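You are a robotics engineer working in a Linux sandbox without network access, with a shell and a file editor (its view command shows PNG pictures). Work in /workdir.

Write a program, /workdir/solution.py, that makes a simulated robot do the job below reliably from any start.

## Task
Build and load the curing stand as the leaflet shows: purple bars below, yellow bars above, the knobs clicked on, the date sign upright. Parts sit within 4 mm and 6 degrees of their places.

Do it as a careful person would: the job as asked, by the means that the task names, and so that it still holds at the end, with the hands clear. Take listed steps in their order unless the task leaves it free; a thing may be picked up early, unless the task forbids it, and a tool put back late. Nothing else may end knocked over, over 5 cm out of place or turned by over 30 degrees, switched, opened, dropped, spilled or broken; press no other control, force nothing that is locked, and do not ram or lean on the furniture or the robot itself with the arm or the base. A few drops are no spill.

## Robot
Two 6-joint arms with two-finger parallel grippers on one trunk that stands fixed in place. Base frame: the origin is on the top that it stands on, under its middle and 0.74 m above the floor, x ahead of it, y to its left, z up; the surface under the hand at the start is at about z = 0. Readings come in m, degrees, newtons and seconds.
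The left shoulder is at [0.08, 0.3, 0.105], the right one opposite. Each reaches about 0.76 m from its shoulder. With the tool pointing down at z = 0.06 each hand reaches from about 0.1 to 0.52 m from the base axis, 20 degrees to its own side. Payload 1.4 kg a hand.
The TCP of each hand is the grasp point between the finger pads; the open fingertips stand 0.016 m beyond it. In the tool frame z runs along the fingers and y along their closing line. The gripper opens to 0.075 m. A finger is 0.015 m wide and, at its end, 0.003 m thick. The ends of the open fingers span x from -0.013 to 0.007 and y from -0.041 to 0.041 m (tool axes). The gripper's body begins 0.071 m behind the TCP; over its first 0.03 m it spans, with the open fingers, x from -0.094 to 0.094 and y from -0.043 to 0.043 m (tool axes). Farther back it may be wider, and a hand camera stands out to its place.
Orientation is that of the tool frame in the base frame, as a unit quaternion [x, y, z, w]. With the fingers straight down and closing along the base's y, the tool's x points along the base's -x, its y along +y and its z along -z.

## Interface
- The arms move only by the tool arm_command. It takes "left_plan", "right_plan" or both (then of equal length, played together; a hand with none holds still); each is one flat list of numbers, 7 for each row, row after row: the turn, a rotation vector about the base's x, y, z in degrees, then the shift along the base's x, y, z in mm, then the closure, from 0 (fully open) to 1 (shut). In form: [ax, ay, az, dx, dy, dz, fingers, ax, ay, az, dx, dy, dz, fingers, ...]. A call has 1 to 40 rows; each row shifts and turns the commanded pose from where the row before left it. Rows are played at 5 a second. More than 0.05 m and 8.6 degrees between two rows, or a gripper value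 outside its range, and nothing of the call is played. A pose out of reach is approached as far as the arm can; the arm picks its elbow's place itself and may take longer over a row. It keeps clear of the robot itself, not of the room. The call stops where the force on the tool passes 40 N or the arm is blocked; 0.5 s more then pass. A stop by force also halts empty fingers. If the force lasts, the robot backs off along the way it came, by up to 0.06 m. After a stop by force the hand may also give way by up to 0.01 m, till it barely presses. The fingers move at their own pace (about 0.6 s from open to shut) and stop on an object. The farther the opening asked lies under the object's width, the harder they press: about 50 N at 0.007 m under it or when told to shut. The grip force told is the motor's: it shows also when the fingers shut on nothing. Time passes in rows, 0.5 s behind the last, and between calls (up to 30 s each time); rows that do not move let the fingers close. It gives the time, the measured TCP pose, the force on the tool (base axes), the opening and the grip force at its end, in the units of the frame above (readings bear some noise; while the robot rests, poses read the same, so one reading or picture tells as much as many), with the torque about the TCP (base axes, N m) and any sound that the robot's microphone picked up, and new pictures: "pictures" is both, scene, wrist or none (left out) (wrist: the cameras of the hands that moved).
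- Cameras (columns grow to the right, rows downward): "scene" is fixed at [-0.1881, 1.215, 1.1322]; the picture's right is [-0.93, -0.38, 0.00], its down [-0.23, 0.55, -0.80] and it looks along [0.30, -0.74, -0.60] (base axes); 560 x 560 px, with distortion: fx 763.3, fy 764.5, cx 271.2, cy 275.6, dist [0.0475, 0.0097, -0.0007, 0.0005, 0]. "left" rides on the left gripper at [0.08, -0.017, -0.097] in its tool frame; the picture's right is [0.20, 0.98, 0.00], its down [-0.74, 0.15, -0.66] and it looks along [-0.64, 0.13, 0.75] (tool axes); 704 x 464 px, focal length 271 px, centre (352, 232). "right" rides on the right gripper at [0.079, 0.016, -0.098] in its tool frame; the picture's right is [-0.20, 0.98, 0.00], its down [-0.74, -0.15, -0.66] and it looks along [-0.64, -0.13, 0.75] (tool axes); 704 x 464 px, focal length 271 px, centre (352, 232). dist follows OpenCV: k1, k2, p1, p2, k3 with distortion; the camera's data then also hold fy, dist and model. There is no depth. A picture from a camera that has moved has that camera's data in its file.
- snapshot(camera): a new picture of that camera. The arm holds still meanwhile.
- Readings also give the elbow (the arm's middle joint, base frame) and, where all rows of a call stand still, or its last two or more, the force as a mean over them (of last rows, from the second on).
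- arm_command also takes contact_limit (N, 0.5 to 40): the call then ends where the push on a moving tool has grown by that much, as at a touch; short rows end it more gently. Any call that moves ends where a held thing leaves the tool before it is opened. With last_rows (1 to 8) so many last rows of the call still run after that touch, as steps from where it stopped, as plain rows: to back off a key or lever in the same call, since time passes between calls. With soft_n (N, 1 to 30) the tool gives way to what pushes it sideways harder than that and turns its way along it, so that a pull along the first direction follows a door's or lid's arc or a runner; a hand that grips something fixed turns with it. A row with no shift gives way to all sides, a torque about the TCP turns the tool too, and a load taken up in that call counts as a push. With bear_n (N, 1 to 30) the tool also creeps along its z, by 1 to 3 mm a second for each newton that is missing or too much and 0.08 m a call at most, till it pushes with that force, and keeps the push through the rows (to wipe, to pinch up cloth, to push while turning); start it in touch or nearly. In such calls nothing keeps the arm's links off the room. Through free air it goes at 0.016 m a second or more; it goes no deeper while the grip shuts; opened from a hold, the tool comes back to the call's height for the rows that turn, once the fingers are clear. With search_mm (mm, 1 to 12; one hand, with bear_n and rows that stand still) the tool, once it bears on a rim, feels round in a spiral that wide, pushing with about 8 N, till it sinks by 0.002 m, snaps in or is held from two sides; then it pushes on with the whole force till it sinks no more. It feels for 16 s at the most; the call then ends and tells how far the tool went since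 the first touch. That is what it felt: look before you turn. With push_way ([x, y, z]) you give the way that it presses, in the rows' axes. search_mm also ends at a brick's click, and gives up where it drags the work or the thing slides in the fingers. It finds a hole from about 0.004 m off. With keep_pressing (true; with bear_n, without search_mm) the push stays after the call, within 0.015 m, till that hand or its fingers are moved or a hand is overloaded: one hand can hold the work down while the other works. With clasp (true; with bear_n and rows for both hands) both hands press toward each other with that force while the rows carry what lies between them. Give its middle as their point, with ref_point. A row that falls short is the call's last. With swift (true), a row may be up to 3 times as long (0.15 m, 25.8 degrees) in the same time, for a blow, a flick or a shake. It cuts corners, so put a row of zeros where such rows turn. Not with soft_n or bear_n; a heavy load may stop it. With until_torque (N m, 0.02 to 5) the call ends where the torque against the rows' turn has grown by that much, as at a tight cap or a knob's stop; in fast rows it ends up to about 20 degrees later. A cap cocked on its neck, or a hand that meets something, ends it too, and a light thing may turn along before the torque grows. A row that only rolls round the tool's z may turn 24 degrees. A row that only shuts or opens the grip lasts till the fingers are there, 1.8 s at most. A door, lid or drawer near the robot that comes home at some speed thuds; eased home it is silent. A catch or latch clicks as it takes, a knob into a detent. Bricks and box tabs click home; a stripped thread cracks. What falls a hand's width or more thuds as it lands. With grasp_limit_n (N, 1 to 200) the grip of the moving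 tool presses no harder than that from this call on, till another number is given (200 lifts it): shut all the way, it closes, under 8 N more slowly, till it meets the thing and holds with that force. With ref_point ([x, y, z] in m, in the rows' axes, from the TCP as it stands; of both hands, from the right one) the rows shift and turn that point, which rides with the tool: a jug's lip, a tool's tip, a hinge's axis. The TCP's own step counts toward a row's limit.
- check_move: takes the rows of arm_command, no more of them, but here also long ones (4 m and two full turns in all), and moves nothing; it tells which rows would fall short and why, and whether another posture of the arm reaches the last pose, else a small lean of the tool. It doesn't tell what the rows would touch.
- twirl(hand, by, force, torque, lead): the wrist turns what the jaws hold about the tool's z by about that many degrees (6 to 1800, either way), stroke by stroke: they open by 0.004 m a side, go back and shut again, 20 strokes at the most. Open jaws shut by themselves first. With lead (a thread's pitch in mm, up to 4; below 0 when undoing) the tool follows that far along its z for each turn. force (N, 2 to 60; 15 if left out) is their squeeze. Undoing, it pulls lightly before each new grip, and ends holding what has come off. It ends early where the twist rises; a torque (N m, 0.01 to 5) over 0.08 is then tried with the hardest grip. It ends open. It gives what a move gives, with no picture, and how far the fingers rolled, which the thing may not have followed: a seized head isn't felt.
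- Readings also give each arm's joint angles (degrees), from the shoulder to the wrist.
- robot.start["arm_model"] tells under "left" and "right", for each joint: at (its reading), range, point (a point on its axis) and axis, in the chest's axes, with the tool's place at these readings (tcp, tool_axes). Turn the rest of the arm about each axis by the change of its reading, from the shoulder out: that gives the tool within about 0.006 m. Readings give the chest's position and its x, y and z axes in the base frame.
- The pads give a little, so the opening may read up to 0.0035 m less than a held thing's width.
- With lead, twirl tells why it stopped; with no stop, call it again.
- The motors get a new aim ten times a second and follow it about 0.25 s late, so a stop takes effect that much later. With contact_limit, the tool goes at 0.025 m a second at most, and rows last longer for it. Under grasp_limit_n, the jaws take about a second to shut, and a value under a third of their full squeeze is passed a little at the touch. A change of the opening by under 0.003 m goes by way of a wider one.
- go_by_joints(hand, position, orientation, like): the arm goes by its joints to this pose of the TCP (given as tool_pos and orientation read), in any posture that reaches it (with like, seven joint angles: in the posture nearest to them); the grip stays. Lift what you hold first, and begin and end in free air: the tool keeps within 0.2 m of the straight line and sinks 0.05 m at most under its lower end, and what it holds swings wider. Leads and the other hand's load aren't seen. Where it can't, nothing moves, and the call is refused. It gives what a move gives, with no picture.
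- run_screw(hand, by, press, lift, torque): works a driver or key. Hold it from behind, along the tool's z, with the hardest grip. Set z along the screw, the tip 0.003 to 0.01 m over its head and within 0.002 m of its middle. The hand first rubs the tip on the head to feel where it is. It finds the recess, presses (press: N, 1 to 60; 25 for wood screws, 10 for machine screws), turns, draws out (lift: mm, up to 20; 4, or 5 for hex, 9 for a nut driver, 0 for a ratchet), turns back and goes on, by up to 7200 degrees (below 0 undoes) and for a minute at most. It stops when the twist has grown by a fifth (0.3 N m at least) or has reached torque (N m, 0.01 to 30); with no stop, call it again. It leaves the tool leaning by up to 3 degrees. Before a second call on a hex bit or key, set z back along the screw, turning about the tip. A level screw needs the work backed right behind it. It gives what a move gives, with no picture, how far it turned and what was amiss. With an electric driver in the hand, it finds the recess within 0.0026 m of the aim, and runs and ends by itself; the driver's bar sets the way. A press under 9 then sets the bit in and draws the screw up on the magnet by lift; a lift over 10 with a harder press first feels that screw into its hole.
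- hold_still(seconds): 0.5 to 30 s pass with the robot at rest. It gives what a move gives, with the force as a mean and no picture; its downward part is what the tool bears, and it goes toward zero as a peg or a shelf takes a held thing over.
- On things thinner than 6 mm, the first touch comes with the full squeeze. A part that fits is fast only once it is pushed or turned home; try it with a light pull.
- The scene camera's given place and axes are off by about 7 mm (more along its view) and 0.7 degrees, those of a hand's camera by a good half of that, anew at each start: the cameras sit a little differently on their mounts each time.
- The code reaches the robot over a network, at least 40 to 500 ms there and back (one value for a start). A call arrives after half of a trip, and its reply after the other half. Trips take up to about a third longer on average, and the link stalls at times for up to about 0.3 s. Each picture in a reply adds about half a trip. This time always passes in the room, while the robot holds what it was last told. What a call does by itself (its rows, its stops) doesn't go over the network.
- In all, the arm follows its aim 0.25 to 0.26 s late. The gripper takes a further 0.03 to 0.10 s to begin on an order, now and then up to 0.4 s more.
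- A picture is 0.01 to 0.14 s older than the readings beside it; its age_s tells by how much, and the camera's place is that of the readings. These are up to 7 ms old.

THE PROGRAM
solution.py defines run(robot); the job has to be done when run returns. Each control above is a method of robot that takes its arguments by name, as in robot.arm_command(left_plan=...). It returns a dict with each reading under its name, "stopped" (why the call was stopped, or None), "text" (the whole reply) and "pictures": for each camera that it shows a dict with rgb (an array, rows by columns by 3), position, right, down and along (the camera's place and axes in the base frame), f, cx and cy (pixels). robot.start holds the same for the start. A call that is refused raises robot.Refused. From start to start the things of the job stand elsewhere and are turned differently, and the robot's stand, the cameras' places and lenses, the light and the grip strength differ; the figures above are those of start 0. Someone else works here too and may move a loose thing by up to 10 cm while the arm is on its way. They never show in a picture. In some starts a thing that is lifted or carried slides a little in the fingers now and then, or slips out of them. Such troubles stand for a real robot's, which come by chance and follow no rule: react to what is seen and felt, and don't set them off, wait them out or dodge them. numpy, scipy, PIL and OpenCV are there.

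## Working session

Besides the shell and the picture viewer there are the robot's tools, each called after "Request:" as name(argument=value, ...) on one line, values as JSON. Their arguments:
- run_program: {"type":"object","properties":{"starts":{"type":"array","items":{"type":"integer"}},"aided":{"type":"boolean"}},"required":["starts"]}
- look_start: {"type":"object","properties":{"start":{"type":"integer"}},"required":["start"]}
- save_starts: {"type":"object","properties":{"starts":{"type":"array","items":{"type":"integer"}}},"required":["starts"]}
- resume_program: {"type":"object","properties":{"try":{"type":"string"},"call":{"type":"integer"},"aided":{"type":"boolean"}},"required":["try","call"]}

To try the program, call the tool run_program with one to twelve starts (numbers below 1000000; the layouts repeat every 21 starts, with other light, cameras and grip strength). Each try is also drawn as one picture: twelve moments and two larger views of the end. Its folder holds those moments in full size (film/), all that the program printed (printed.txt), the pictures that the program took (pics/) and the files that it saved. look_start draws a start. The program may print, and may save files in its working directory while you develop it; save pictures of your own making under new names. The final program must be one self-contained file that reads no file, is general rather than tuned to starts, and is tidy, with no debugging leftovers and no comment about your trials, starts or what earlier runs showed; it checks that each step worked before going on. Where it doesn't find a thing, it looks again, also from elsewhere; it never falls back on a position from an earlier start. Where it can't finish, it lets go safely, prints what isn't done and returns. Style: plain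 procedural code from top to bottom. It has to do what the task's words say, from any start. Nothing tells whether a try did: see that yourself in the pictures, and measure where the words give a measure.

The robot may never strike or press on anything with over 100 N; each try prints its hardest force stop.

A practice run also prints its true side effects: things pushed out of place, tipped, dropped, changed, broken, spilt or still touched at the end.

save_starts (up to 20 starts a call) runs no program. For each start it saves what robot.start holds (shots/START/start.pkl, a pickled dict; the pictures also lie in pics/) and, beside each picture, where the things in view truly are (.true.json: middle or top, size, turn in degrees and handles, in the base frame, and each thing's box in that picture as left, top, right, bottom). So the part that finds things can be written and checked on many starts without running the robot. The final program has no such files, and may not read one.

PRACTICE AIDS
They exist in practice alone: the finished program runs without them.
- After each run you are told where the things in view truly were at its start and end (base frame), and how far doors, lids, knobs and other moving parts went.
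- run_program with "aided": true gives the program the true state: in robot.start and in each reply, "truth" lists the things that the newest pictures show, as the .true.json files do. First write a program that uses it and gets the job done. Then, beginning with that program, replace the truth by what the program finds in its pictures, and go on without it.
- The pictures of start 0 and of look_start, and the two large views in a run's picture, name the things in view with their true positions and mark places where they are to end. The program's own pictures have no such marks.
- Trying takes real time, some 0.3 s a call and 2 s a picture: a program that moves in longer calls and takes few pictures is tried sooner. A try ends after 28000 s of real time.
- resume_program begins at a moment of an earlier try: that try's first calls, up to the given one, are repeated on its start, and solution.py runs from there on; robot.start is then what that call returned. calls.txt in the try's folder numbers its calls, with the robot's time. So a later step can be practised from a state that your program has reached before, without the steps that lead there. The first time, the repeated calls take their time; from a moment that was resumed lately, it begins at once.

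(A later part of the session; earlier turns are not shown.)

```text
truly, at the end (base frame, m): curing stand base middle [0.169, 0.027, 0.013], turned -102.0 degrees; slatted deck middle [0.455, 0.03, 0.009], turned -90.0 degrees; corner post middle [0.394, -0.154, 0.069], turned -93.0 degrees; corner post middle [0.391, -0.204, 0.069], turned -93.0 degrees; corner post middle [0.388, -0.254, 0.069], turned -93.0 degrees; corner post middle [0.385, -0.304, 0.069], turned -93.0 degrees; new lavender soap bar middle [0.18, 0.002, 0.05], turned -11.0 degrees; new lavender soap bar middle [0.196, 0.094, 0.05], turned -12.0 degrees; new lavender soap bar middle [0.187, 0.049, 0.05], turned 168.0 degrees; new lavender soap bar middle [0.168, -0.045, 0.05], turned -12.0 degrees; new calendula soap bar middle [0.582, -0.138, 0.03], turned 150.0 degrees; new calendula soap bar middle [0.348, -0.065, 0.03], turned 72.0 degrees; new calendula soap bar middle [0.256, -0.238, 0.03], turned -27.0 degrees; new calendula soap bar middle [0.28, -0.159, 0.03], turned 4.0 degrees; date sign middle [0.317, 0.418, 0.031], turned -107.0 degrees; post knob middle [0.591, 0.004, 0.011], turned 113.0 degrees
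art is in sight
Not done: 4 x post, 1 x deck, 4 x knob, 4 x yellow, 1 x sign
                                                                                                                                                                                                                                                                                                                                                                                                                                                                                                                                                                                                                                                                                                                                                                                                                                                                                                                                                                                                                                                                                                                                                                                                                                                                                                                                                                                                                                                                                                                                                                                                                                                                                                                                                                                                                                                                                                                                                                                                                                                                                                                                                                                                                                                                                                                                                                                                                   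                                                                             real 2069 s, cpu 215 s

start 88: the program ran to its end; ended at 1718 s after 529 calls; force stops 0; side effects: none; picture: runs/021_start88/film.png
truly, at the start (base frame, m): curing stand base middle [0.302, 0.203, 0.013], turned -89.0 degrees; slatted deck middle [0.448, 0.237, 0.009], turned 89.0 degrees; corner post middle [0.494, 0.047, 0.069], turned -109.0 degrees; corner post middle [0.478, 0.0, 0.069], turned -109.0 degrees; corner post middle [0.463, -0.048, 0.069], turned -109.0 degrees; corner post middle [0.447, -0.095, 0.069], turned -109.0 degrees; new lavender soap bar middle [0.413, 0.431, 0.03], turned 6.0 degrees; new lavender soap bar middle [0.265, 0.524, 0.03], turned -156.0 degrees; new lavender soap bar middle [0.171, 0.609, 0.03], turned -2.0 degrees; new lavender soap bar middle [0.049, 0.495, 0.03], turned -107.0 degrees; new calendula soap bar middle [0.234, 0.034, 0.03], turned 2.0 degrees; new calendula soap bar middle [0.319, -0.053, 0.03], turned -154.0 degrees; new calendula soap bar middle [0.124, -0.083, 0.03], turned 101.0 degrees; new calendula soap bar middle [0.215, -0.047, 0.03], turned -106.0 degrees; date sign middle [0.479, 0.515, 0.031], turned -74.0 degrees; post knob middle [0.265, 0.451, 0.011], turned -97.0 degrees
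truly, at the end (base frame, m): curing stand base middle [0.301, 0.203, 0.013], turned -89.0 degrees; slatted deck middle [0.316, 0.203, 0.117], turned -89.0 degrees; corner post middle [0.277, 0.081, 0.069], turned -127.0 degrees; corner post middle [0.272, 0.324, 0.069], turned -28.0 degrees; corner post middle [0.359, 0.083, 0.069], turned -89.0 degrees; new lavender soap bar middle [0.314, 0.275, 0.05], turned 1.0 degrees; new lavender soap bar middle [0.315, 0.18, 0.05], turned -178.0 degrees; new lavender soap bar middle [0.314, 0.228, 0.05], turned 1.0 degrees; new lavender soap bar middle [0.317, 0.131, 0.05], turned -178.0 degrees; new calendula soap bar middle [0.319, 0.13, 0.15], turned 1.0 degrees; new calendula soap bar middle [0.315, 0.276, 0.15], turned -179.0 degrees; new calendula soap bar middle [0.316, 0.228, 0.15], turned -179.0 degrees; new calendula soap bar middle [0.317, 0.179, 0.15], turned 1.0 degrees; date sign middle [0.243, 0.201, 0.031], turned -89.0 degrees; post knob middle [0.277, 0.081, 0.132], turned 159.0 degrees; post knob middle [0.272, 0.324, 0.132], turned 111.0 degrees
.45] [0.15 0.33 0.13] doubt [0.59 0.19 0.31] 
The stand is built and loaded.
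                                                                                                                                                                                                                                                                                                                                                                                                                                                                                                                                                                                                                                                                                                                                                                                                                                                                                                                                                                                                                                                                                                                                                                                                                                                                                                                                                                                                                                                                                                                                                                                                                                                                                                                                                                                                                                                                                                                                                                                                                                                                                                                                                                                                                                                                                                                                                                                                                                                                                                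real 2825 s, cpu 149 s

start 95: the program ran to its end; ended at 1781 s after 570 calls; force stops 0; side effects: none; picture: runs/021_start95/film.png
truly, at the start (base frame, m): curing stand base middle [0.211, 0.331, 0.013], turned -96.0 degrees; slatted deck middle [0.398, 0.306, 0.009], turned -91.0 degrees; corner post middle [0.362, 0.096, 0.069], turned -104.0 degrees; corner post middle [0.349, 0.047, 0.069], turned -104.0 degrees; corner post middle [0.337, -0.001, 0.069], turned -104.0 degrees; corner post middle [0.324, -0.049, 0.069], turned -104.0 degrees; new lavender soap bar middle [0.138, 0.568, 0.03], turned -167.0 degrees; new lavender soap bar middle [0.242, 0.591, 0.03], turned -57.0 degrees; new lavender soap bar middle [-0.013, 0.522, 0.03], turned -80.0 degrees; new lavender soap bar middle [0.339, 0.562, 0.03], turned -99.0 degrees; new calendula soap bar middle [0.188, -0.076, 0.03], turned -21.0 degrees; new calendula soap bar middle [0.108, 0.085, 0.03], turned -27.0 degrees; new calendula soap bar middle [0.131, 0.003, 0.03], turned 14.0 degrees; new calendula soap bar middle [0.574, 0.139, 0.03], turned -121.0 degrees; date sign middle [0.28, 0.708, 0.031], turned -82.0 degrees; post knob middle [0.415, 0.526, 0.011], turned 123.0 degrees
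truly, at the end (base frame, m): curing stand base middle [0.242, 0.358, 0.013], turned -96.0 degrees; slatted deck middle [0.257, 0.356, 0.117], turned 84.0 degrees; corner post middle [0.229, 0.482, 0.069], turned -36.0 degrees; corner post middle [0.31, 0.473, 0.069], turned -35.0 degrees; corner post middle [0.202, 0.24, 0.069], turned -54.0 degrees; new lavender soap bar middle [0.252, 0.332, 0.05], turned 174.0 degrees; new lavender soap bar middle [0.248, 0.285, 0.05], turned 174.0 degrees; new lavender soap bar middle [0.257, 0.381, 0.05], turned 174.0 degrees; new lavender soap bar middle [0.265, 0.427, 0.05], turned 174.0 degrees; new calendula soap bar middle [0.252, 0.332, 0.15], turned -6.0 degrees; new calendula soap bar middle [0.259, 0.38, 0.15], turned -7.0 degrees; new calendula soap bar middle [0.247, 0.285, 0.15], turned 174.0 degrees; new calendula soap bar middle [0.264, 0.427, 0.15], turned 173.0 degrees; date sign middle [0.185, 0.364, 0.03], turned -96.0 degrees; post knob middle [0.283, 0.23, 0.132], turned 88.0 degrees; post knob middle [0.229, 0.482, 0.132], turned -149.0 degrees
 left arm was stopped: a pose is out of reach
The stand is built and loaded.
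                                                                                                                                                                                                                                                                                                                                                                                                                                                                                                                                                                                                                                                                                                                                                                                                                                                                                                                                                                                                                                                                                                                                                                                                                                                                                                                                                                                                                                                                                                                                                                                                                                                                                                                                                                                                                                                                                                                                                                                                                                                                                                                                                                                                                                                                                                                                                                                                                                                                                                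real 2897 s, cpu 160 s

start 98: the program ran to its end; ended at 1816 s after 556 calls; force stops 0; side effects: none; picture: runs/021_start98/film.png
truly, at the start (base frame, m): curing stand base middle [0.304, -0.003, 0.013], turned -92.0 degrees; slatted deck middle [0.452, -0.009, 0.009], turned -90.0 degrees; corner post middle [0.324, -0.19, 0.069], turned -87.0 degrees; corner post middle [0.327, -0.24, 0.069], turned -87.0 degrees; corner post middle [0.33, -0.29, 0.069], turned -87.0 degrees; corner post middle [0.333, -0.339, 0.069], turned -87.0 degrees; new lavender soap bar middle [0.256, 0.434, 0.03], turned 20.0 degrees; new lavender soap bar middle [0.426, 0.408, 0.03], turned 159.0 degrees; new lavender soap bar middle [0.17, 0.195, 0.03], turned -82.0 degrees; new lavender soap bar middle [0.168, 0.304, 0.03], turned -86.0 degrees; new calendula soap bar middle [0.13, -0.206, 0.03], turned 106.0 degrees; new calendula soap bar middle [0.148, 0.005, 0.03], turned 78.0 degrees; new calendula soap bar middle [0.212, -0.329, 0.03], turned -152.0 degrees; new calendula soap bar middle [0.51, -0.291, 0.03], turned 70.0 degrees; date sign middle [0.291, 0.344, 0.031], turned -67.0 degrees; post knob middle [0.463, 0.171, 0.011], turned 79.0 degrees
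truly, at the end (base frame, m): curing stand base middle [0.303, -0.003, 0.013], turned -92.0 degrees; slatted deck middle [0.317, -0.003, 0.117], turned -92.0 degrees; corner post middle [0.363, 0.118, 0.069], turned -54.0 degrees; corner post middle [0.281, 0.121, 0.069], turned -32.0 degrees; corner post middle [0.272, -0.123, 0.069], turned -71.0 degrees; new lavender soap bar middle [0.319, 0.07, 0.05], turned -2.0 degrees; new lavender soap bar middle [0.316, -0.026, 0.05], turned 178.0 degrees; new lavender soap bar middle [0.318, 0.022, 0.05], turned -2.0 degrees; new lavender soap bar middle [0.316, -0.074, 0.05], turned 178.0 degrees; new calendula soap bar middle [0.319, 0.022, 0.15], turned 178.0 degrees; new calendula soap bar middle [0.318, 0.069, 0.15], turned 178.0 degrees; new calendula soap bar middle [0.315, -0.027, 0.15], turned 178.0 degrees; new calendula soap bar middle [0.315, -0.075, 0.15], turned -2.0 degrees; date sign middle [0.244, -0.001, 0.031], turned 88.0 degrees; post knob middle [0.363, 0.118, 0.132], turned 44.0 degrees; post knob middle [0.281, 0.121, 0.132], turned 47.0 degrees
] [ 0.44 -0.13 -0.2 ] doubt [0.7  0.27 0.42] 
The stand is built and loaded.
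                                                                                                                                                                                                                                                                                                                                                                                                                                                                                                                                                                                                                                                                                                                                                                                                                                                                                                                                                                                                                                                                                                                                                                                                                                                                                                                                                                                                                                                                                                                                                                                                                                                                                                                                                                                                                                                                                                                                                                                                                                                                                                                                                                                                                                                                                                                                                                                                                                                                                                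real 3056 s, cpu 154 s

start 100: the program ran to its end; ended at 1834 s after 541 calls; force stops 0; side effects: none; picture: runs/021_start100/film.png
truly, at the start (base frame, m): curing stand base middle [0.307, 0.086, 0.013], turned -91.0 degrees; slatted deck middle [0.456, 0.069, 0.009], turned -87.0 degrees; corner post middle [0.393, -0.132, 0.069], turned -97.0 degrees; corner post middle [0.387, -0.182, 0.069], turned -97.0 degrees; corner post middle [0.382, -0.231, 0.069], turned -97.0 degrees; corner post middle [0.376, -0.281, 0.069], turned -97.0 degrees; new lavender soap bar middle [0.139, 0.157, 0.03], turned -62.0 degrees; new lavender soap bar middle [0.267, 0.282, 0.03], turned -5.0 degrees; new lavender soap bar middle [0.459, 0.475, 0.03], turned -105.0 degrees; new lavender soap bar middle [0.147, 0.449, 0.03], turned 28.0 degrees; new calendula soap bar middle [0.272, -0.153, 0.03], turned -11.0 degrees; new calendula soap bar middle [0.12, -0.026, 0.03], turned -31.0 degrees; new calendula soap bar middle [0.552, -0.239, 0.03], turned 4.0 degrees; new calendula soap bar middle [0.166, -0.251, 0.03], turned 118.0 degrees; date sign middle [0.341, 0.378, 0.031], turned -54.0 degrees; post knob middle [0.463, 0.258, 0.011], turned 118.0 degrees
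truly, at the end (base frame, m): curing stand base middle [0.307, 0.086, 0.013], turned -91.0 degrees; slatted deck middle [0.321, 0.086, 0.117], turned -91.0 degrees; corner post middle [0.278, -0.035, 0.069], turned -93.0 degrees; corner post middle [0.282, 0.209, 0.069], turned -32.0 degrees; new lavender soap bar middle [0.32, 0.013, 0.05], turned 180.0 degrees; new lavender soap bar middle [0.322, 0.158, 0.05], turned -1.0 degrees; new lavender soap bar middle [0.322, 0.11, 0.05], turned 179.0 degrees; new lavender soap bar middle [0.319, 0.062, 0.05], turned -1.0 degrees; new calendula soap bar middle [0.322, 0.158, 0.15], turned -1.0 degrees; new calendula soap bar middle [0.321, 0.062, 0.15], turned 179.0 degrees; new calendula soap bar middle [0.321, 0.013, 0.15], turned -1.0 degrees; new calendula soap bar middle [0.323, 0.111, 0.15], turned 179.0 degrees; date sign middle [0.248, 0.086, 0.031], turned -91.0 degrees; post knob middle [0.282, 0.209, 0.132], turned 61.0 degrees; post knob middle [0.364, 0.208, 0.132], turned 108.0 degrees; post knob middle [0.361, -0.037, 0.132], turned 123.0 degrees
] [-0.03  0.38 -0.14] doubt [0.83 0.21 0.3 ] 
The stand is built and loaded.
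                                                                                                                                                                                                                                                                                                                                                                                                                                                                                                                                                                                                                                                                                                                                                                                                                                                                                                                                                                                                                                                                                                                                                                                                                                                                                                                                                                                                                                                                                                                                                                                                                                                                                                                                                                                                                                                                                                                                                                                                                                                                                                                                                                                                                                                                                                                                                                                                                                                                                                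real 3016 s, cpu 163 s

start 101: the program ran to its end; ended at 2182 s after 618 calls; force stops 0; side effects: none; picture: runs/021_start101/film.png
truly, at the start (base frame, m): curing stand base middle [0.295, 0.178, 0.013], turned -82.0 degrees; slatted deck middle [0.454, 0.165, 0.009], turned -90.0 degrees; corner post middle [0.387, -0.058, 0.069], turned -88.0 degrees; corner post middle [0.389, -0.108, 0.069], turned -88.0 degrees; corner post middle [0.391, -0.158, 0.069], turned -88.0 degrees; corner post middle [0.393, -0.208, 0.069], turned -88.0 degrees; new lavender soap bar middle [0.264, 0.387, 0.03], turned 90.0 degrees; new lavender soap bar middle [0.211, 0.427, 0.03], turned -103.0 degrees; new lavender soap bar middle [0.455, 0.541, 0.03], turned 92.0 degrees; new lavender soap bar middle [0.132, 0.625, 0.03], turned -95.0 degrees; new calendula soap bar middle [0.278, -0.014, 0.03], turned 2.0 degrees; new calendula soap bar middle [0.257, -0.088, 0.03], turned 9.0 degrees; new calendula soap bar middle [0.151, -0.115, 0.03], turned 51.0 degrees; new calendula soap bar middle [0.527, -0.036, 0.03], turned -7.0 degrees; date sign middle [0.371, 0.496, 0.031], turned -72.0 degrees; post knob middle [0.387, 0.379, 0.011], turned 56.0 degrees
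truly, at the end (base frame, m): curing stand base middle [0.295, 0.178, 0.013], turned -82.0 degrees; slatted deck middle [0.309, 0.181, 0.117], turned -82.0 degrees; corner post middle [0.333, 0.307, 0.069], turned -63.0 degrees; corner post middle [0.252, 0.296, 0.069], turned -23.0 degrees; corner post middle [0.285, 0.054, 0.069], turned -43.0 degrees; new lavender soap bar middle [0.298, 0.251, 0.05], turned -172.0 degrees; new lavender soap bar middle [0.312, 0.156, 0.05], turned -172.0 degrees; new lavender soap bar middle [0.32, 0.108, 0.05], turned 8.0 degrees; new lavender soap bar middle [0.305, 0.204, 0.05], turned -172.0 degrees; new calendula soap bar middle [0.305, 0.206, 0.15], turned 8.0 degrees; new calendula soap bar middle [0.299, 0.253, 0.15], turned 8.0 degrees; new calendula soap bar middle [0.312, 0.158, 0.15], turned -172.0 degrees; new calendula soap bar middle [0.32, 0.11, 0.153], turned 8.0 degrees; date sign middle [0.238, 0.169, 0.031], turned -82.0 degrees; post knob middle [0.285, 0.054, 0.132], turned 126.0 degrees; post knob middle [0.252, 0.296, 0.132], turned 13.0 degrees
] [-0.07  2.74  0.71] doubt [0.73 0.3  0.24] 
The stand is built and loaded.
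                                                                                                                                                                                                                                                                                                                                                                                                                                                                                                                                                                                                                                                                                                                                                                                                                                                                                                                                                                                                                                                                                                                                                                                                                                                                                                                                                                                                                                                                                                                                                                                                                                                                                                                                                                                                                                                                                                                                                                                                                                                                                                                                                                                                                                                                                                                                                                                                                                                                                                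real 3476 s, cpu 178 s

start 103: the program ran to its end; ended at 1882 s after 563 calls; force stops 0; side effects: none; picture: runs/021_start103/film.png
truly, at the start (base frame, m): curing stand base middle [0.296, 0.278, 0.013], turned -89.0 degrees; slatted deck middle [0.452, 0.321, 0.009], turned -89.0 degrees; corner post middle [0.414, 0.079, 0.069], turned -78.0 degrees; corner post middle [0.424, 0.03, 0.069], turned -78.0 degrees; corner post middle [0.434, -0.019, 0.069], turned -78.0 degrees; corner post middle [0.444, -0.068, 0.069], turned -78.0 degrees; new lavender soap bar middle [0.147, 0.388, 0.03], turned 51.0 degrees; new lavender soap bar middle [0.329, 0.465, 0.03], turned 6.0 degrees; new lavender soap bar middle [0.147, 0.59, 0.03], turned -154.0 degrees; new lavender soap bar middle [0.217, 0.712, 0.03], turned -60.0 degrees; new calendula soap bar middle [0.28, 0.068, 0.03], turned 150.0 degrees; new calendula soap bar middle [0.325, -0.08, 0.03], turned 109.0 degrees; new calendula soap bar middle [0.119, 0.012, 0.03], turned -64.0 degrees; new calendula soap bar middle [0.068, 0.134, 0.03], turned 82.0 degrees; date sign middle [0.375, 0.616, 0.031], turned -106.0 degrees; post knob middle [0.398, 0.536, 0.011], turned 29.0 degrees
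truly, at the end (base frame, m): curing stand base middle [0.296, 0.279, 0.013], turned -89.0 degrees; slatted deck middle [0.31, 0.279, 0.117], turned -89.0 degrees; corner post middle [0.272, 0.156, 0.069], turned -69.0 degrees; corner post middle [0.267, 0.4, 0.069], turned -8.0 degrees; corner post middle [0.349, 0.402, 0.069], turned -27.0 degrees; new lavender soap bar middle [0.312, 0.207, 0.05], turned 1.0 degrees; new lavender soap bar middle [0.307, 0.351, 0.05], turned 1.0 degrees; new lavender soap bar middle [0.311, 0.255, 0.05], turned -179.0 degrees; new lavender soap bar middle [0.31, 0.303, 0.05], turned -179.0 degrees; new calendula soap bar middle [0.313, 0.207, 0.15], turned -179.0 degrees; new calendula soap bar middle [0.309, 0.303, 0.15], turned -178.0 degrees; new calendula soap bar middle [0.308, 0.35, 0.15], turned 1.0 degrees; new calendula soap bar middle [0.309, 0.254, 0.15], turned -178.0 degrees; date sign middle [0.236, 0.278, 0.031], turned 91.0 degrees; post knob middle [0.349, 0.402, 0.132], turned 81.0 degrees; post knob middle [0.267, 0.4, 0.132], turned -138.0 degrees
] [-1.12 -0.42  0.2 ] doubt [0.27 1.43 0.48] 
The stand is built and loaded.
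                                                                                                                                                                                                                                                                                                                                                                                                                                                                                                                                                                                                                                                                                                                                                                                                                                                                                                                                                                                                                                                                                                                                                                                                                                                                                                                                                                                                                                                                                                                                                                                                                                                                                                                                                                                                                                                                                                                                                                                                                                                                                                                                                                                                                                                                                                                                                                                                                                                                                                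real 3155 s, cpu 150 s

start 104: the program ran to its end; ended at 1908 s after 594 calls; force stops 0; side effects: none; picture: runs/021_start104/film.png
truly, at the start (base frame, m): curing stand base middle [0.307, 0.171, 0.013], turned -89.0 degrees; slatted deck middle [0.455, 0.18, 0.009], turned -90.0 degrees; corner post middle [0.394, -0.044, 0.069], turned -81.0 degrees; corner post middle [0.402, -0.093, 0.069], turned -81.0 degrees; corner post middle [0.41, -0.143, 0.069], turned -81.0 degrees; corner post middle [0.418, -0.192, 0.069], turned -81.0 degrees; new lavender soap bar middle [0.315, 0.382, 0.03], turned -128.0 degrees; new lavender soap bar middle [0.46, 0.487, 0.03], turned 83.0 degrees; new lavender soap bar middle [0.241, 0.484, 0.03], turned 4.0 degrees; new lavender soap bar middle [0.274, 0.61, 0.03], turned -16.0 degrees; new calendula soap bar middle [0.156, 0.182, 0.03], turned 93.0 degrees; new calendula soap bar middle [0.105, -0.055, 0.03], turned 82.0 degrees; new calendula soap bar middle [0.3, -0.039, 0.03], turned -96.0 degrees; new calendula soap bar middle [0.081, -0.141, 0.03], turned 179.0 degrees; date sign middle [0.398, 0.529, 0.031], turned -98.0 degrees; post knob middle [0.206, 0.375, 0.011], turned 123.0 degrees
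truly, at the end (base frame, m): curing stand base middle [0.307, 0.172, 0.013], turned -89.0 degrees; slatted deck middle [0.322, 0.171, 0.117], turned -89.0 degrees; corner post middle [0.278, 0.293, 0.069], turned -29.0 degrees; corner post middle [0.365, 0.051, 0.069], turned -49.0 degrees; corner post middle [0.283, 0.049, 0.069], turned -48.0 degrees; new lavender soap bar middle [0.319, 0.244, 0.05], turned -179.0 degrees; new lavender soap bar middle [0.322, 0.1, 0.05], turned 1.0 degrees; new lavender soap bar middle [0.321, 0.149, 0.05], turned 1.0 degrees; new lavender soap bar middle [0.321, 0.195, 0.05], turned 1.0 degrees; new calendula soap bar middle [0.32, 0.195, 0.15], turned -179.0 degrees; new calendula soap bar middle [0.32, 0.244, 0.15], turned -179.0 degrees; new calendula soap bar middle [0.32, 0.147, 0.15], turned 2.0 degrees; new calendula soap bar middle [0.324, 0.1, 0.15], turned 1.0 degrees; date sign middle [0.248, 0.17, 0.031], turned 91.0 degrees; post knob middle [0.36, 0.295, 0.132], turned 12.0 degrees; post knob middle [0.365, 0.051, 0.132], turned 139.0 degrees
] [-0.13  0.4  -0.2 ] doubt [0.73 0.28 0.38] 
The stand is built and loaded.
                                                                                                                                                                                                                                                                                                                                                                                                                                                                                                                                                                                                                                                                                                                                                                                                                                                                                                                                                                                                                                                                                                                                                                                                                                                      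                                                                                                                                                                                                                                                                                                                                                                                                                                                                                                                                                                                                                                                                                                                                                                                                                                                                                                                                                                                                                                                                                                                                                                                                                                          real 3039 s, cpu 190 s
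```

```bash
cd /workdir/src; cat s1_arm.py s2_shapes.py
```

```text
"""Builds and loads the soap curing stand with two arms and their hand cameras.

The program calibrates both arms on a survey of the table, finds the parts by colour and by
their edges, and then follows the leaflet: purple bars, posts, deck, knobs, yellow bars, sign.
Lengths are in m (the drawings of the parts in mm), angles in degrees, poses are 4 x 4 matrices.
"""
import cv2
import numpy as np
from scipy import ndimage
from scipy.spatial import ConvexHull
from scipy.spatial.transform import Rotation

# ---------------------------------------------------------------- poses

X, Y, Z = 0, 1, 2
RANDOM = np.random.default_rng(0)


def turn(axis, degrees):
    angle = np.radians(degrees)
    T = np.zeros(np.shape(angle) + (4, 4)) + np.eye(4)
    i, j = (axis + 1) % 3, (axis + 2) % 3
    T[..., i, i] = T[..., j, j] = np.cos(angle)
    T[..., j, i], T[..., i, j] = np.sin(angle), -np.sin(angle)
    return T


def shift(x, y, z):
    T = np.zeros(np.broadcast(x, y, z).shape + (4, 4)) + np.eye(4)
    T[..., 0, 3], T[..., 1, 3], T[..., 2, 3] = x, y, z
    return T


def up(T, height):
    return shift(0, 0, height) @ T


def inv(T):
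    return np.linalg.inv(T)


def apply(T, points):
    return points @ np.swapaxes(T[..., :3, :3], -1, -2) + T[..., None, :3, 3]


def unit(v):
    return v / np.maximum(np.linalg.norm(v, axis=-1, keepdims=True), 1e-12)


def moved(T, step):
    """T turned about its own origin by step[:3] (radians, base axes) and shifted by step[3:]."""
    out = shift(*(T[:3, 3] + step[3:]))
    out[:3, :3] = Rotation.from_rotvec(step[:3]).as_matrix() @ T[:3, :3]
    return out


def step_between(A, B):
    return np.r_[Rotation.from_matrix(B[:3, :3] @ A[:3, :3].T).as_rotvec(), B[:3, 3] - A[:3, 3]]


def carried_to(lever):
    """What a body's step does at a point that lies so far from its origin."""
    J = np.eye(6)
    J[3:, :3] = np.cross(np.eye(3), lever).T
    return J


def spread(tilt, yaw, across, height):
    """Standard deviations of a step, from degrees and mm."""
    return np.r_[np.radians([tilt, tilt, yaw]), np.array([across, across, height]) / 1000]


# ---------------------------------------------------------------- the arms

SIDE = {"left": 1.0, "right": -1.0}
SENSE = {"left": np.array([-1.0, 1, 1, 1, 1, 1]), "right": np.array([1.0, 1, 1, 1, -1, -1])}
ZERO = np.array([0.0, 0, 90, 90, 90, 0])
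LOW = np.array([-148.0, -88, 28, -88, 2, -118])
HIGH = np.array([173.0, 118, 175, 88, 178, 118])
DOWN = turn(Y, 180)
FLANGE = shift(-0.044, 0, -0.1663) @ DOWN
GIVE = np.array([0, 0.045, 0.12, 0.35, 1.0, 0])  # degrees that a joint bends for each N m
FOOT = {hand: shift(0.06, 0.3 * side, 0) for hand, side in SIDE.items()}
# The true foot and the joint offsets come from the calibration; mount, command and reading are added later.
ARMS = {hand: dict(foot=FOOT[hand] @ turn(Y, -1), offsets=np.zeros(6)) for hand in SIDE}


def arm_frames(hand, q, told=False):
    """Shoulder, elbow, forearm's end, wrist and tool for joint angles q: the true ones, or as the robot tells them."""
    a = (np.asarray(q, float) - ZERO) * SENSE[hand]
    shoulder = (FOOT[hand] if told else ARMS[hand]["foot"]) @ turn(Z, a[..., 0]) @ shift(0.02, 0, 0.105)
    elbow = shoulder @ turn(Y, a[..., 1]) @ shift(0, 0, 0.264)
    forearm = elbow @ turn(Y, a[..., 2]) @ shift(0.245, 0, 0.06)
    wrist = forearm @ turn(Y, a[..., 3]) @ shift(0, 0, -0.074)
    return shoulder, elbow, forearm, wrist, wrist @ turn(X, a[..., 4]) @ turn(Z, a[..., 5]) @ FLANGE


def tool_of(hand, q, told=False):
    return arm_frames(hand, q, told)[-1]


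def joints_of(hand, T, told=False):
    """Joint angles for tool poses T; NaN where they are out of reach."""
    wrist = inv(FOOT[hand] if told else ARMS[hand]["foot"]) @ T @ inv(FLANGE)
    w = wrist[..., :3, 3] - [0, 0, 0.105]
    swing = np.arctan2(w[..., 1], w[..., 0])
    M = turn(Z, -np.degrees(swing)) @ wrist
    pitch = np.arctan2(M[..., 0, 2], M[..., 2, 2])
    u = np.hypot(w[..., 0], w[..., 1]) - 0.02 + 0.074 * np.sin(pitch)
    v = w[..., 2] + 0.074 * np.cos(pitch)
    upper, lower = 0.264, np.hypot(0.245, 0.06)
    cosine = (u * u + v * v - upper**2 - lower**2) / (2 * upper * lower)
    bend = np.arccos(np.where(np.abs(cosine) <= 1, cosine, np.nan))
    lift = np.arctan2(u, v) - np.arctan2(lower * np.sin(bend), upper + lower * np.cos(bend))
    fold = bend - np.arctan2(0.245, 0.06)
    sway, roll = -np.arcsin(np.clip(M[..., 1, 2], -1, 1)), np.arctan2(M[..., 1, 0], M[..., 1, 1])
    return np.degrees(np.stack([swing, lift, fold, pitch - lift - fold, sway, roll], -1)) * SENSE[hand] + ZERO


def sag(hand, q):
    """How far the joints bend under the arm's own weight; the readings do not show it."""
    frames = arm_frames(hand, q)
    points = [F[..., :3, 3] for F in frames[:4]] + [(frames[4] @ [-0.03, 0, -0.11, 1])[..., :3]]
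    masses = [0.7, 1.2, 0.95, 0.4, 0.9]
    torque = np.zeros(np.shape(q))
    for k in range(4):
        axis = frames[k][..., :3, X if k == 3 else Y]
        lever = sum(m * (p - points[k]) for m, p in zip(masses[k + 1:], points[k + 1:]))
        torque[..., k + 1] = -9.81 * np.cross(axis, lever)[..., Z]
    return GIVE * torque * SENSE[hand]


def true_joints(hand, read):
    return read + ARMS[hand]["offsets"] + sag(hand, read)


def read_joints(hand, true):
    rough = true - ARMS[hand]["offsets"]
    return rough - sag(hand, rough)


def room(hand, q):
    """Degrees left to the nearest joint limit, for true joint angles q."""
    read = read_joints(hand, q)
    return np.nan_to_num(np.minimum(read - LOW, HIGH - read).min(-1), nan=-99.0)


def told_tool(reply, hand):
    T = shift(*reply[hand + "_tool_pos"])
    T[:3, :3] = Rotation.from_quat(reply[hand + "_orientation"]).as_matrix()
    return T


def told_camera(picture):
    C = shift(*picture["position"])
    C[:3, :3] = Rotation.from_matrix(np.c_[picture["right"], picture["down"], picture["along"]]).as_matrix()
    return C


def told_joints(reply, hand):
    return joints_of(hand, told_tool(reply, hand), told=True)
from s1_arm import *


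# ---------------------------------------------------------------- shapes

def box(x0, x1, y0, y1, z0, z1):
    return np.array([[x, y, z] for x in (x0, x1) for y in (y0, y1) for z in (z0, z1)], float)


def lathe(*profile, sides=20):
    """Corners of a round solid about z, from pairs of radius and height."""
    angles = np.arange(sides) * 2 * np.pi / sides
    return np.array([[r * np.cos(a), r * np.sin(a), z] for r, z in profile for a in angles])


def make_shape(solids, holes=(), gap=2.5):
    """Faces, bounding boxes and points along the edges of convex solids with round holes."""
    planes, edges = [], []
    for k, corners in enumerate(solids):
        hull = ConvexHull(corners)
        planes.append(np.unique(hull.equations.round(6), axis=0) * [1, 1, 1, 0.001])
        for f, triangle in enumerate(hull.simplices):
            for m, g in enumerate(hull.neighbors[f]):
                normals = hull.equations[[f, g], :3]
                if f < g and normals[0] @ normals[1] < 0.9995:
                    a, b = corners[np.delete(triangle, m)]
                    count = max(1, int(np.linalg.norm(b - a) / gap))
                    for t in (np.arange(count) + 0.5) / count:
                        edges.append(np.r_[(a + t * (b - a)) / 1000, unit(b - a), normals.ravel(), k])
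    edges = np.array(edges)
    for k, faces in enumerate(planes):
        heights = edges[:, :3] @ faces[:, :3].T + faces[:, 3]
        parallel = np.maximum(edges[:, 6:9] @ faces[:, :3].T, edges[:, 9:12] @ faces[:, :3].T) > 0.999
        flush = (heights.max(1) < 1e-5) & (parallel & (heights > -1e-5)).any(1)
        edges = edges[(edges[:, 12] == k) | ~(flush | (heights.max(1) < -1e-5))]
    for x, y, z, r in holes:
        rim = [np.r_[([x, y, z] + r * p) / 1000, -p[1], p[0], 0, 0, 0, 1, 0, 0, 1, -1] for p in lathe((1, 0))]
        edges = np.vstack([edges, rim])
    low, high = np.array([[c.min(0), c.max(0)] for c in solids]).transpose(1, 0, 2) / 1000
    return dict(solids=[c / 1000 for c in solids], planes=planes, middles=(low + high) / 2, halves=(high - low) / 2,
                points=edges[:, :3], tangents=edges[:, 3:6], normals=edges[:, 6:12].reshape(-1, 2, 3),
                sharp=((edges[:, 6:9] * edges[:, 9:12]).sum(1) < 0.8) | (edges[:, 12] < 0))


def finger_solids(side, apart=0.0):
    cuts = [box(back, 7, side * (apart + inner), side * (apart + outer), z, z)[::2] for z, back, inner, outer in
            ((13.2, -2.6, -1.0, 1.8), (6, -11.4, -0.8, 3.1), (-13, -28, 0, 6.5), (-50, -58, 1.6, 22), (-62, -62, 2, 23.5))]
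    return [np.vstack(pair) for pair in zip(cuts, cuts[1:])]


def jaw_outline(apart):
    """Both fingers, with only the edges that stand out against the room."""
    shape = make_shape(finger_solids(1, apart) + finger_solids(-1, apart), gap=1.5)
    points = shape["points"] * 1000
    use = (points[:, Z] > -45) & ((apart > 0) | ((points[:, X] > 6) & (np.abs(points[:, Y]) > 1.7)))
    return dict(shape, sharp=np.zeros(use.sum(), bool), **{key: shape[key][use] for key in ("points", "tangents", "normals")})


def frame_solids(feet, floor):
    """A slatted frame, long along x, with four pockets whose floor lies at that height."""
    solids, top = [], floor + 6
    for s in (1, -1):
        solids += [box(s * 108, s * 136, -55, 55, feet, floor), box(-108, 108, s * 28, s * 52, feet, floor),
                   box(-108, 108, s * 46.6, s * 52, floor, top)]
        for a, b in ((-100, -86.2), (-57.8, -38.2), (-9.8, 9.8), (38.2, 57.8), (86.2, 100)):
            solids.append(np.vstack([box(a, b, s * 28, s * 46.6, floor, top - 3), box(a + 3, b - 3, s * 28, s * 46.6, top, top)]))
    return solids


def slot_solids(y):
    """The walls of a slot for the sign, with its middle at y."""
    return [solid for s in (1, -1) for solid in
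            (box(-34, 34, y + s * 2.75, y + s * 7.75, 8, 20), box(s * 31, s * 34, y - 2.75, y + 2.75, 8, 20))]


CORNERS = [(122, 41), (-122, 41), (122, -41), (-122, -41)]
BAR = make_shape([box(-44.1, 44.1, -12.2, 12.2, -29.6, 29.6)])
POST = [lathe((10, 15.6), (10, 102)), lathe((4.9, 102), (4.9, 123), (3, 126)), lathe((3.9, 0), (5.9, 3), (5.9, 15.6))]
RACK = [box(-97, 97, -20, 20, 6, 22), box(-97, 97, -30, 30, 0, 6)]
RACK_HOLES = (-75, -25, 25, 75)
SHAPES = {
    "finger": make_shape(finger_solids(1) + [box(-90, 7, -33, 24, -71, -62)]),
    "thumb": make_shape(finger_solids(-1) + [box(-90, 7, -24, 33, -71, -62)]),
    "jaws": jaw_outline(37.5),
    "shut jaws": jaw_outline(0),
    "palm": make_shape([box(-94, 7, -43, 43, -101, -70)]),
    "base": make_shape(frame_solids(4.3, 20) + slot_solids(-74) + [box(-40, 40, -84, -52, 0.5, 8)],
                       [(x, y, 20, 6.2) for x, y in CORNERS]),
    "deck": make_shape(frame_solids(0.5, 12), [(x, y, 12, 5.7) for x, y in CORNERS]),
    "purple": BAR,
    "yellow": BAR,
    "post": make_shape(POST),
    "knob": make_shape([lathe((11.5, 0), (11.5, 14), (10.8, 17), (8.8, 19.6), (5.8, 21.5), (3, 22.4), (0.4, 22.7))]),
    "sign": make_shape([box(-30, 30, -2, 2, 0, 45)]),
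    "holder": make_shape(slot_solids(0) + [box(-36, 36, -20, 20, 0, 8)]),
    "rack": make_shape(RACK),
    "full rack": make_shape(RACK + [solid + [x, 0, 6] for x in RACK_HOLES for solid in POST[:2]]),
    "leaflet": make_shape([box(0, 8, -210, 210, 0, 300)], gap=6),
    "trunk": make_shape([lathe((47, 0), (47, 42)), lathe((33, 42), (33, 100)), box(-150, 15, -22, 22, 100, 500)], gap=20),
    "pedestal": make_shape([lathe((42, 0), (42, 150))], gap=20),
    "body": make_shape([box(22, 98, y - 110, y + 110, 0, 60) for y in (300, -300)]
                       + [box(-47, 47, -47, 47, 0, 53), box(-33, 33, -33, 33, 53, 100), box(-150, 15, -22, 22, 100, 500)], gap=50),
    "parked arm": make_shape([box(-150, 60, -50, 50, 130, 400), box(-120, 330, -60, 60, 220, 520)], gap=20),
}
MATERIAL = {"purple": "purple", "yellow": "yellow", "knob": "red", "sign": "dark", "leaflet": "paper", "litter": "not table"}


def gaps(points, thing):
    """How far the points are from the boxes round the thing's solids; below 0 inside."""
    shape = SHAPES[thing["kind"]]
    out = np.abs(apply(inv(thing["T"]), points)[..., None, :] - shape["middles"]) - shape["halves"]
    return (np.linalg.norm(np.maximum(out, 0), axis=-1) + np.minimum(out.max(-1), 0)).min(-1)
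```

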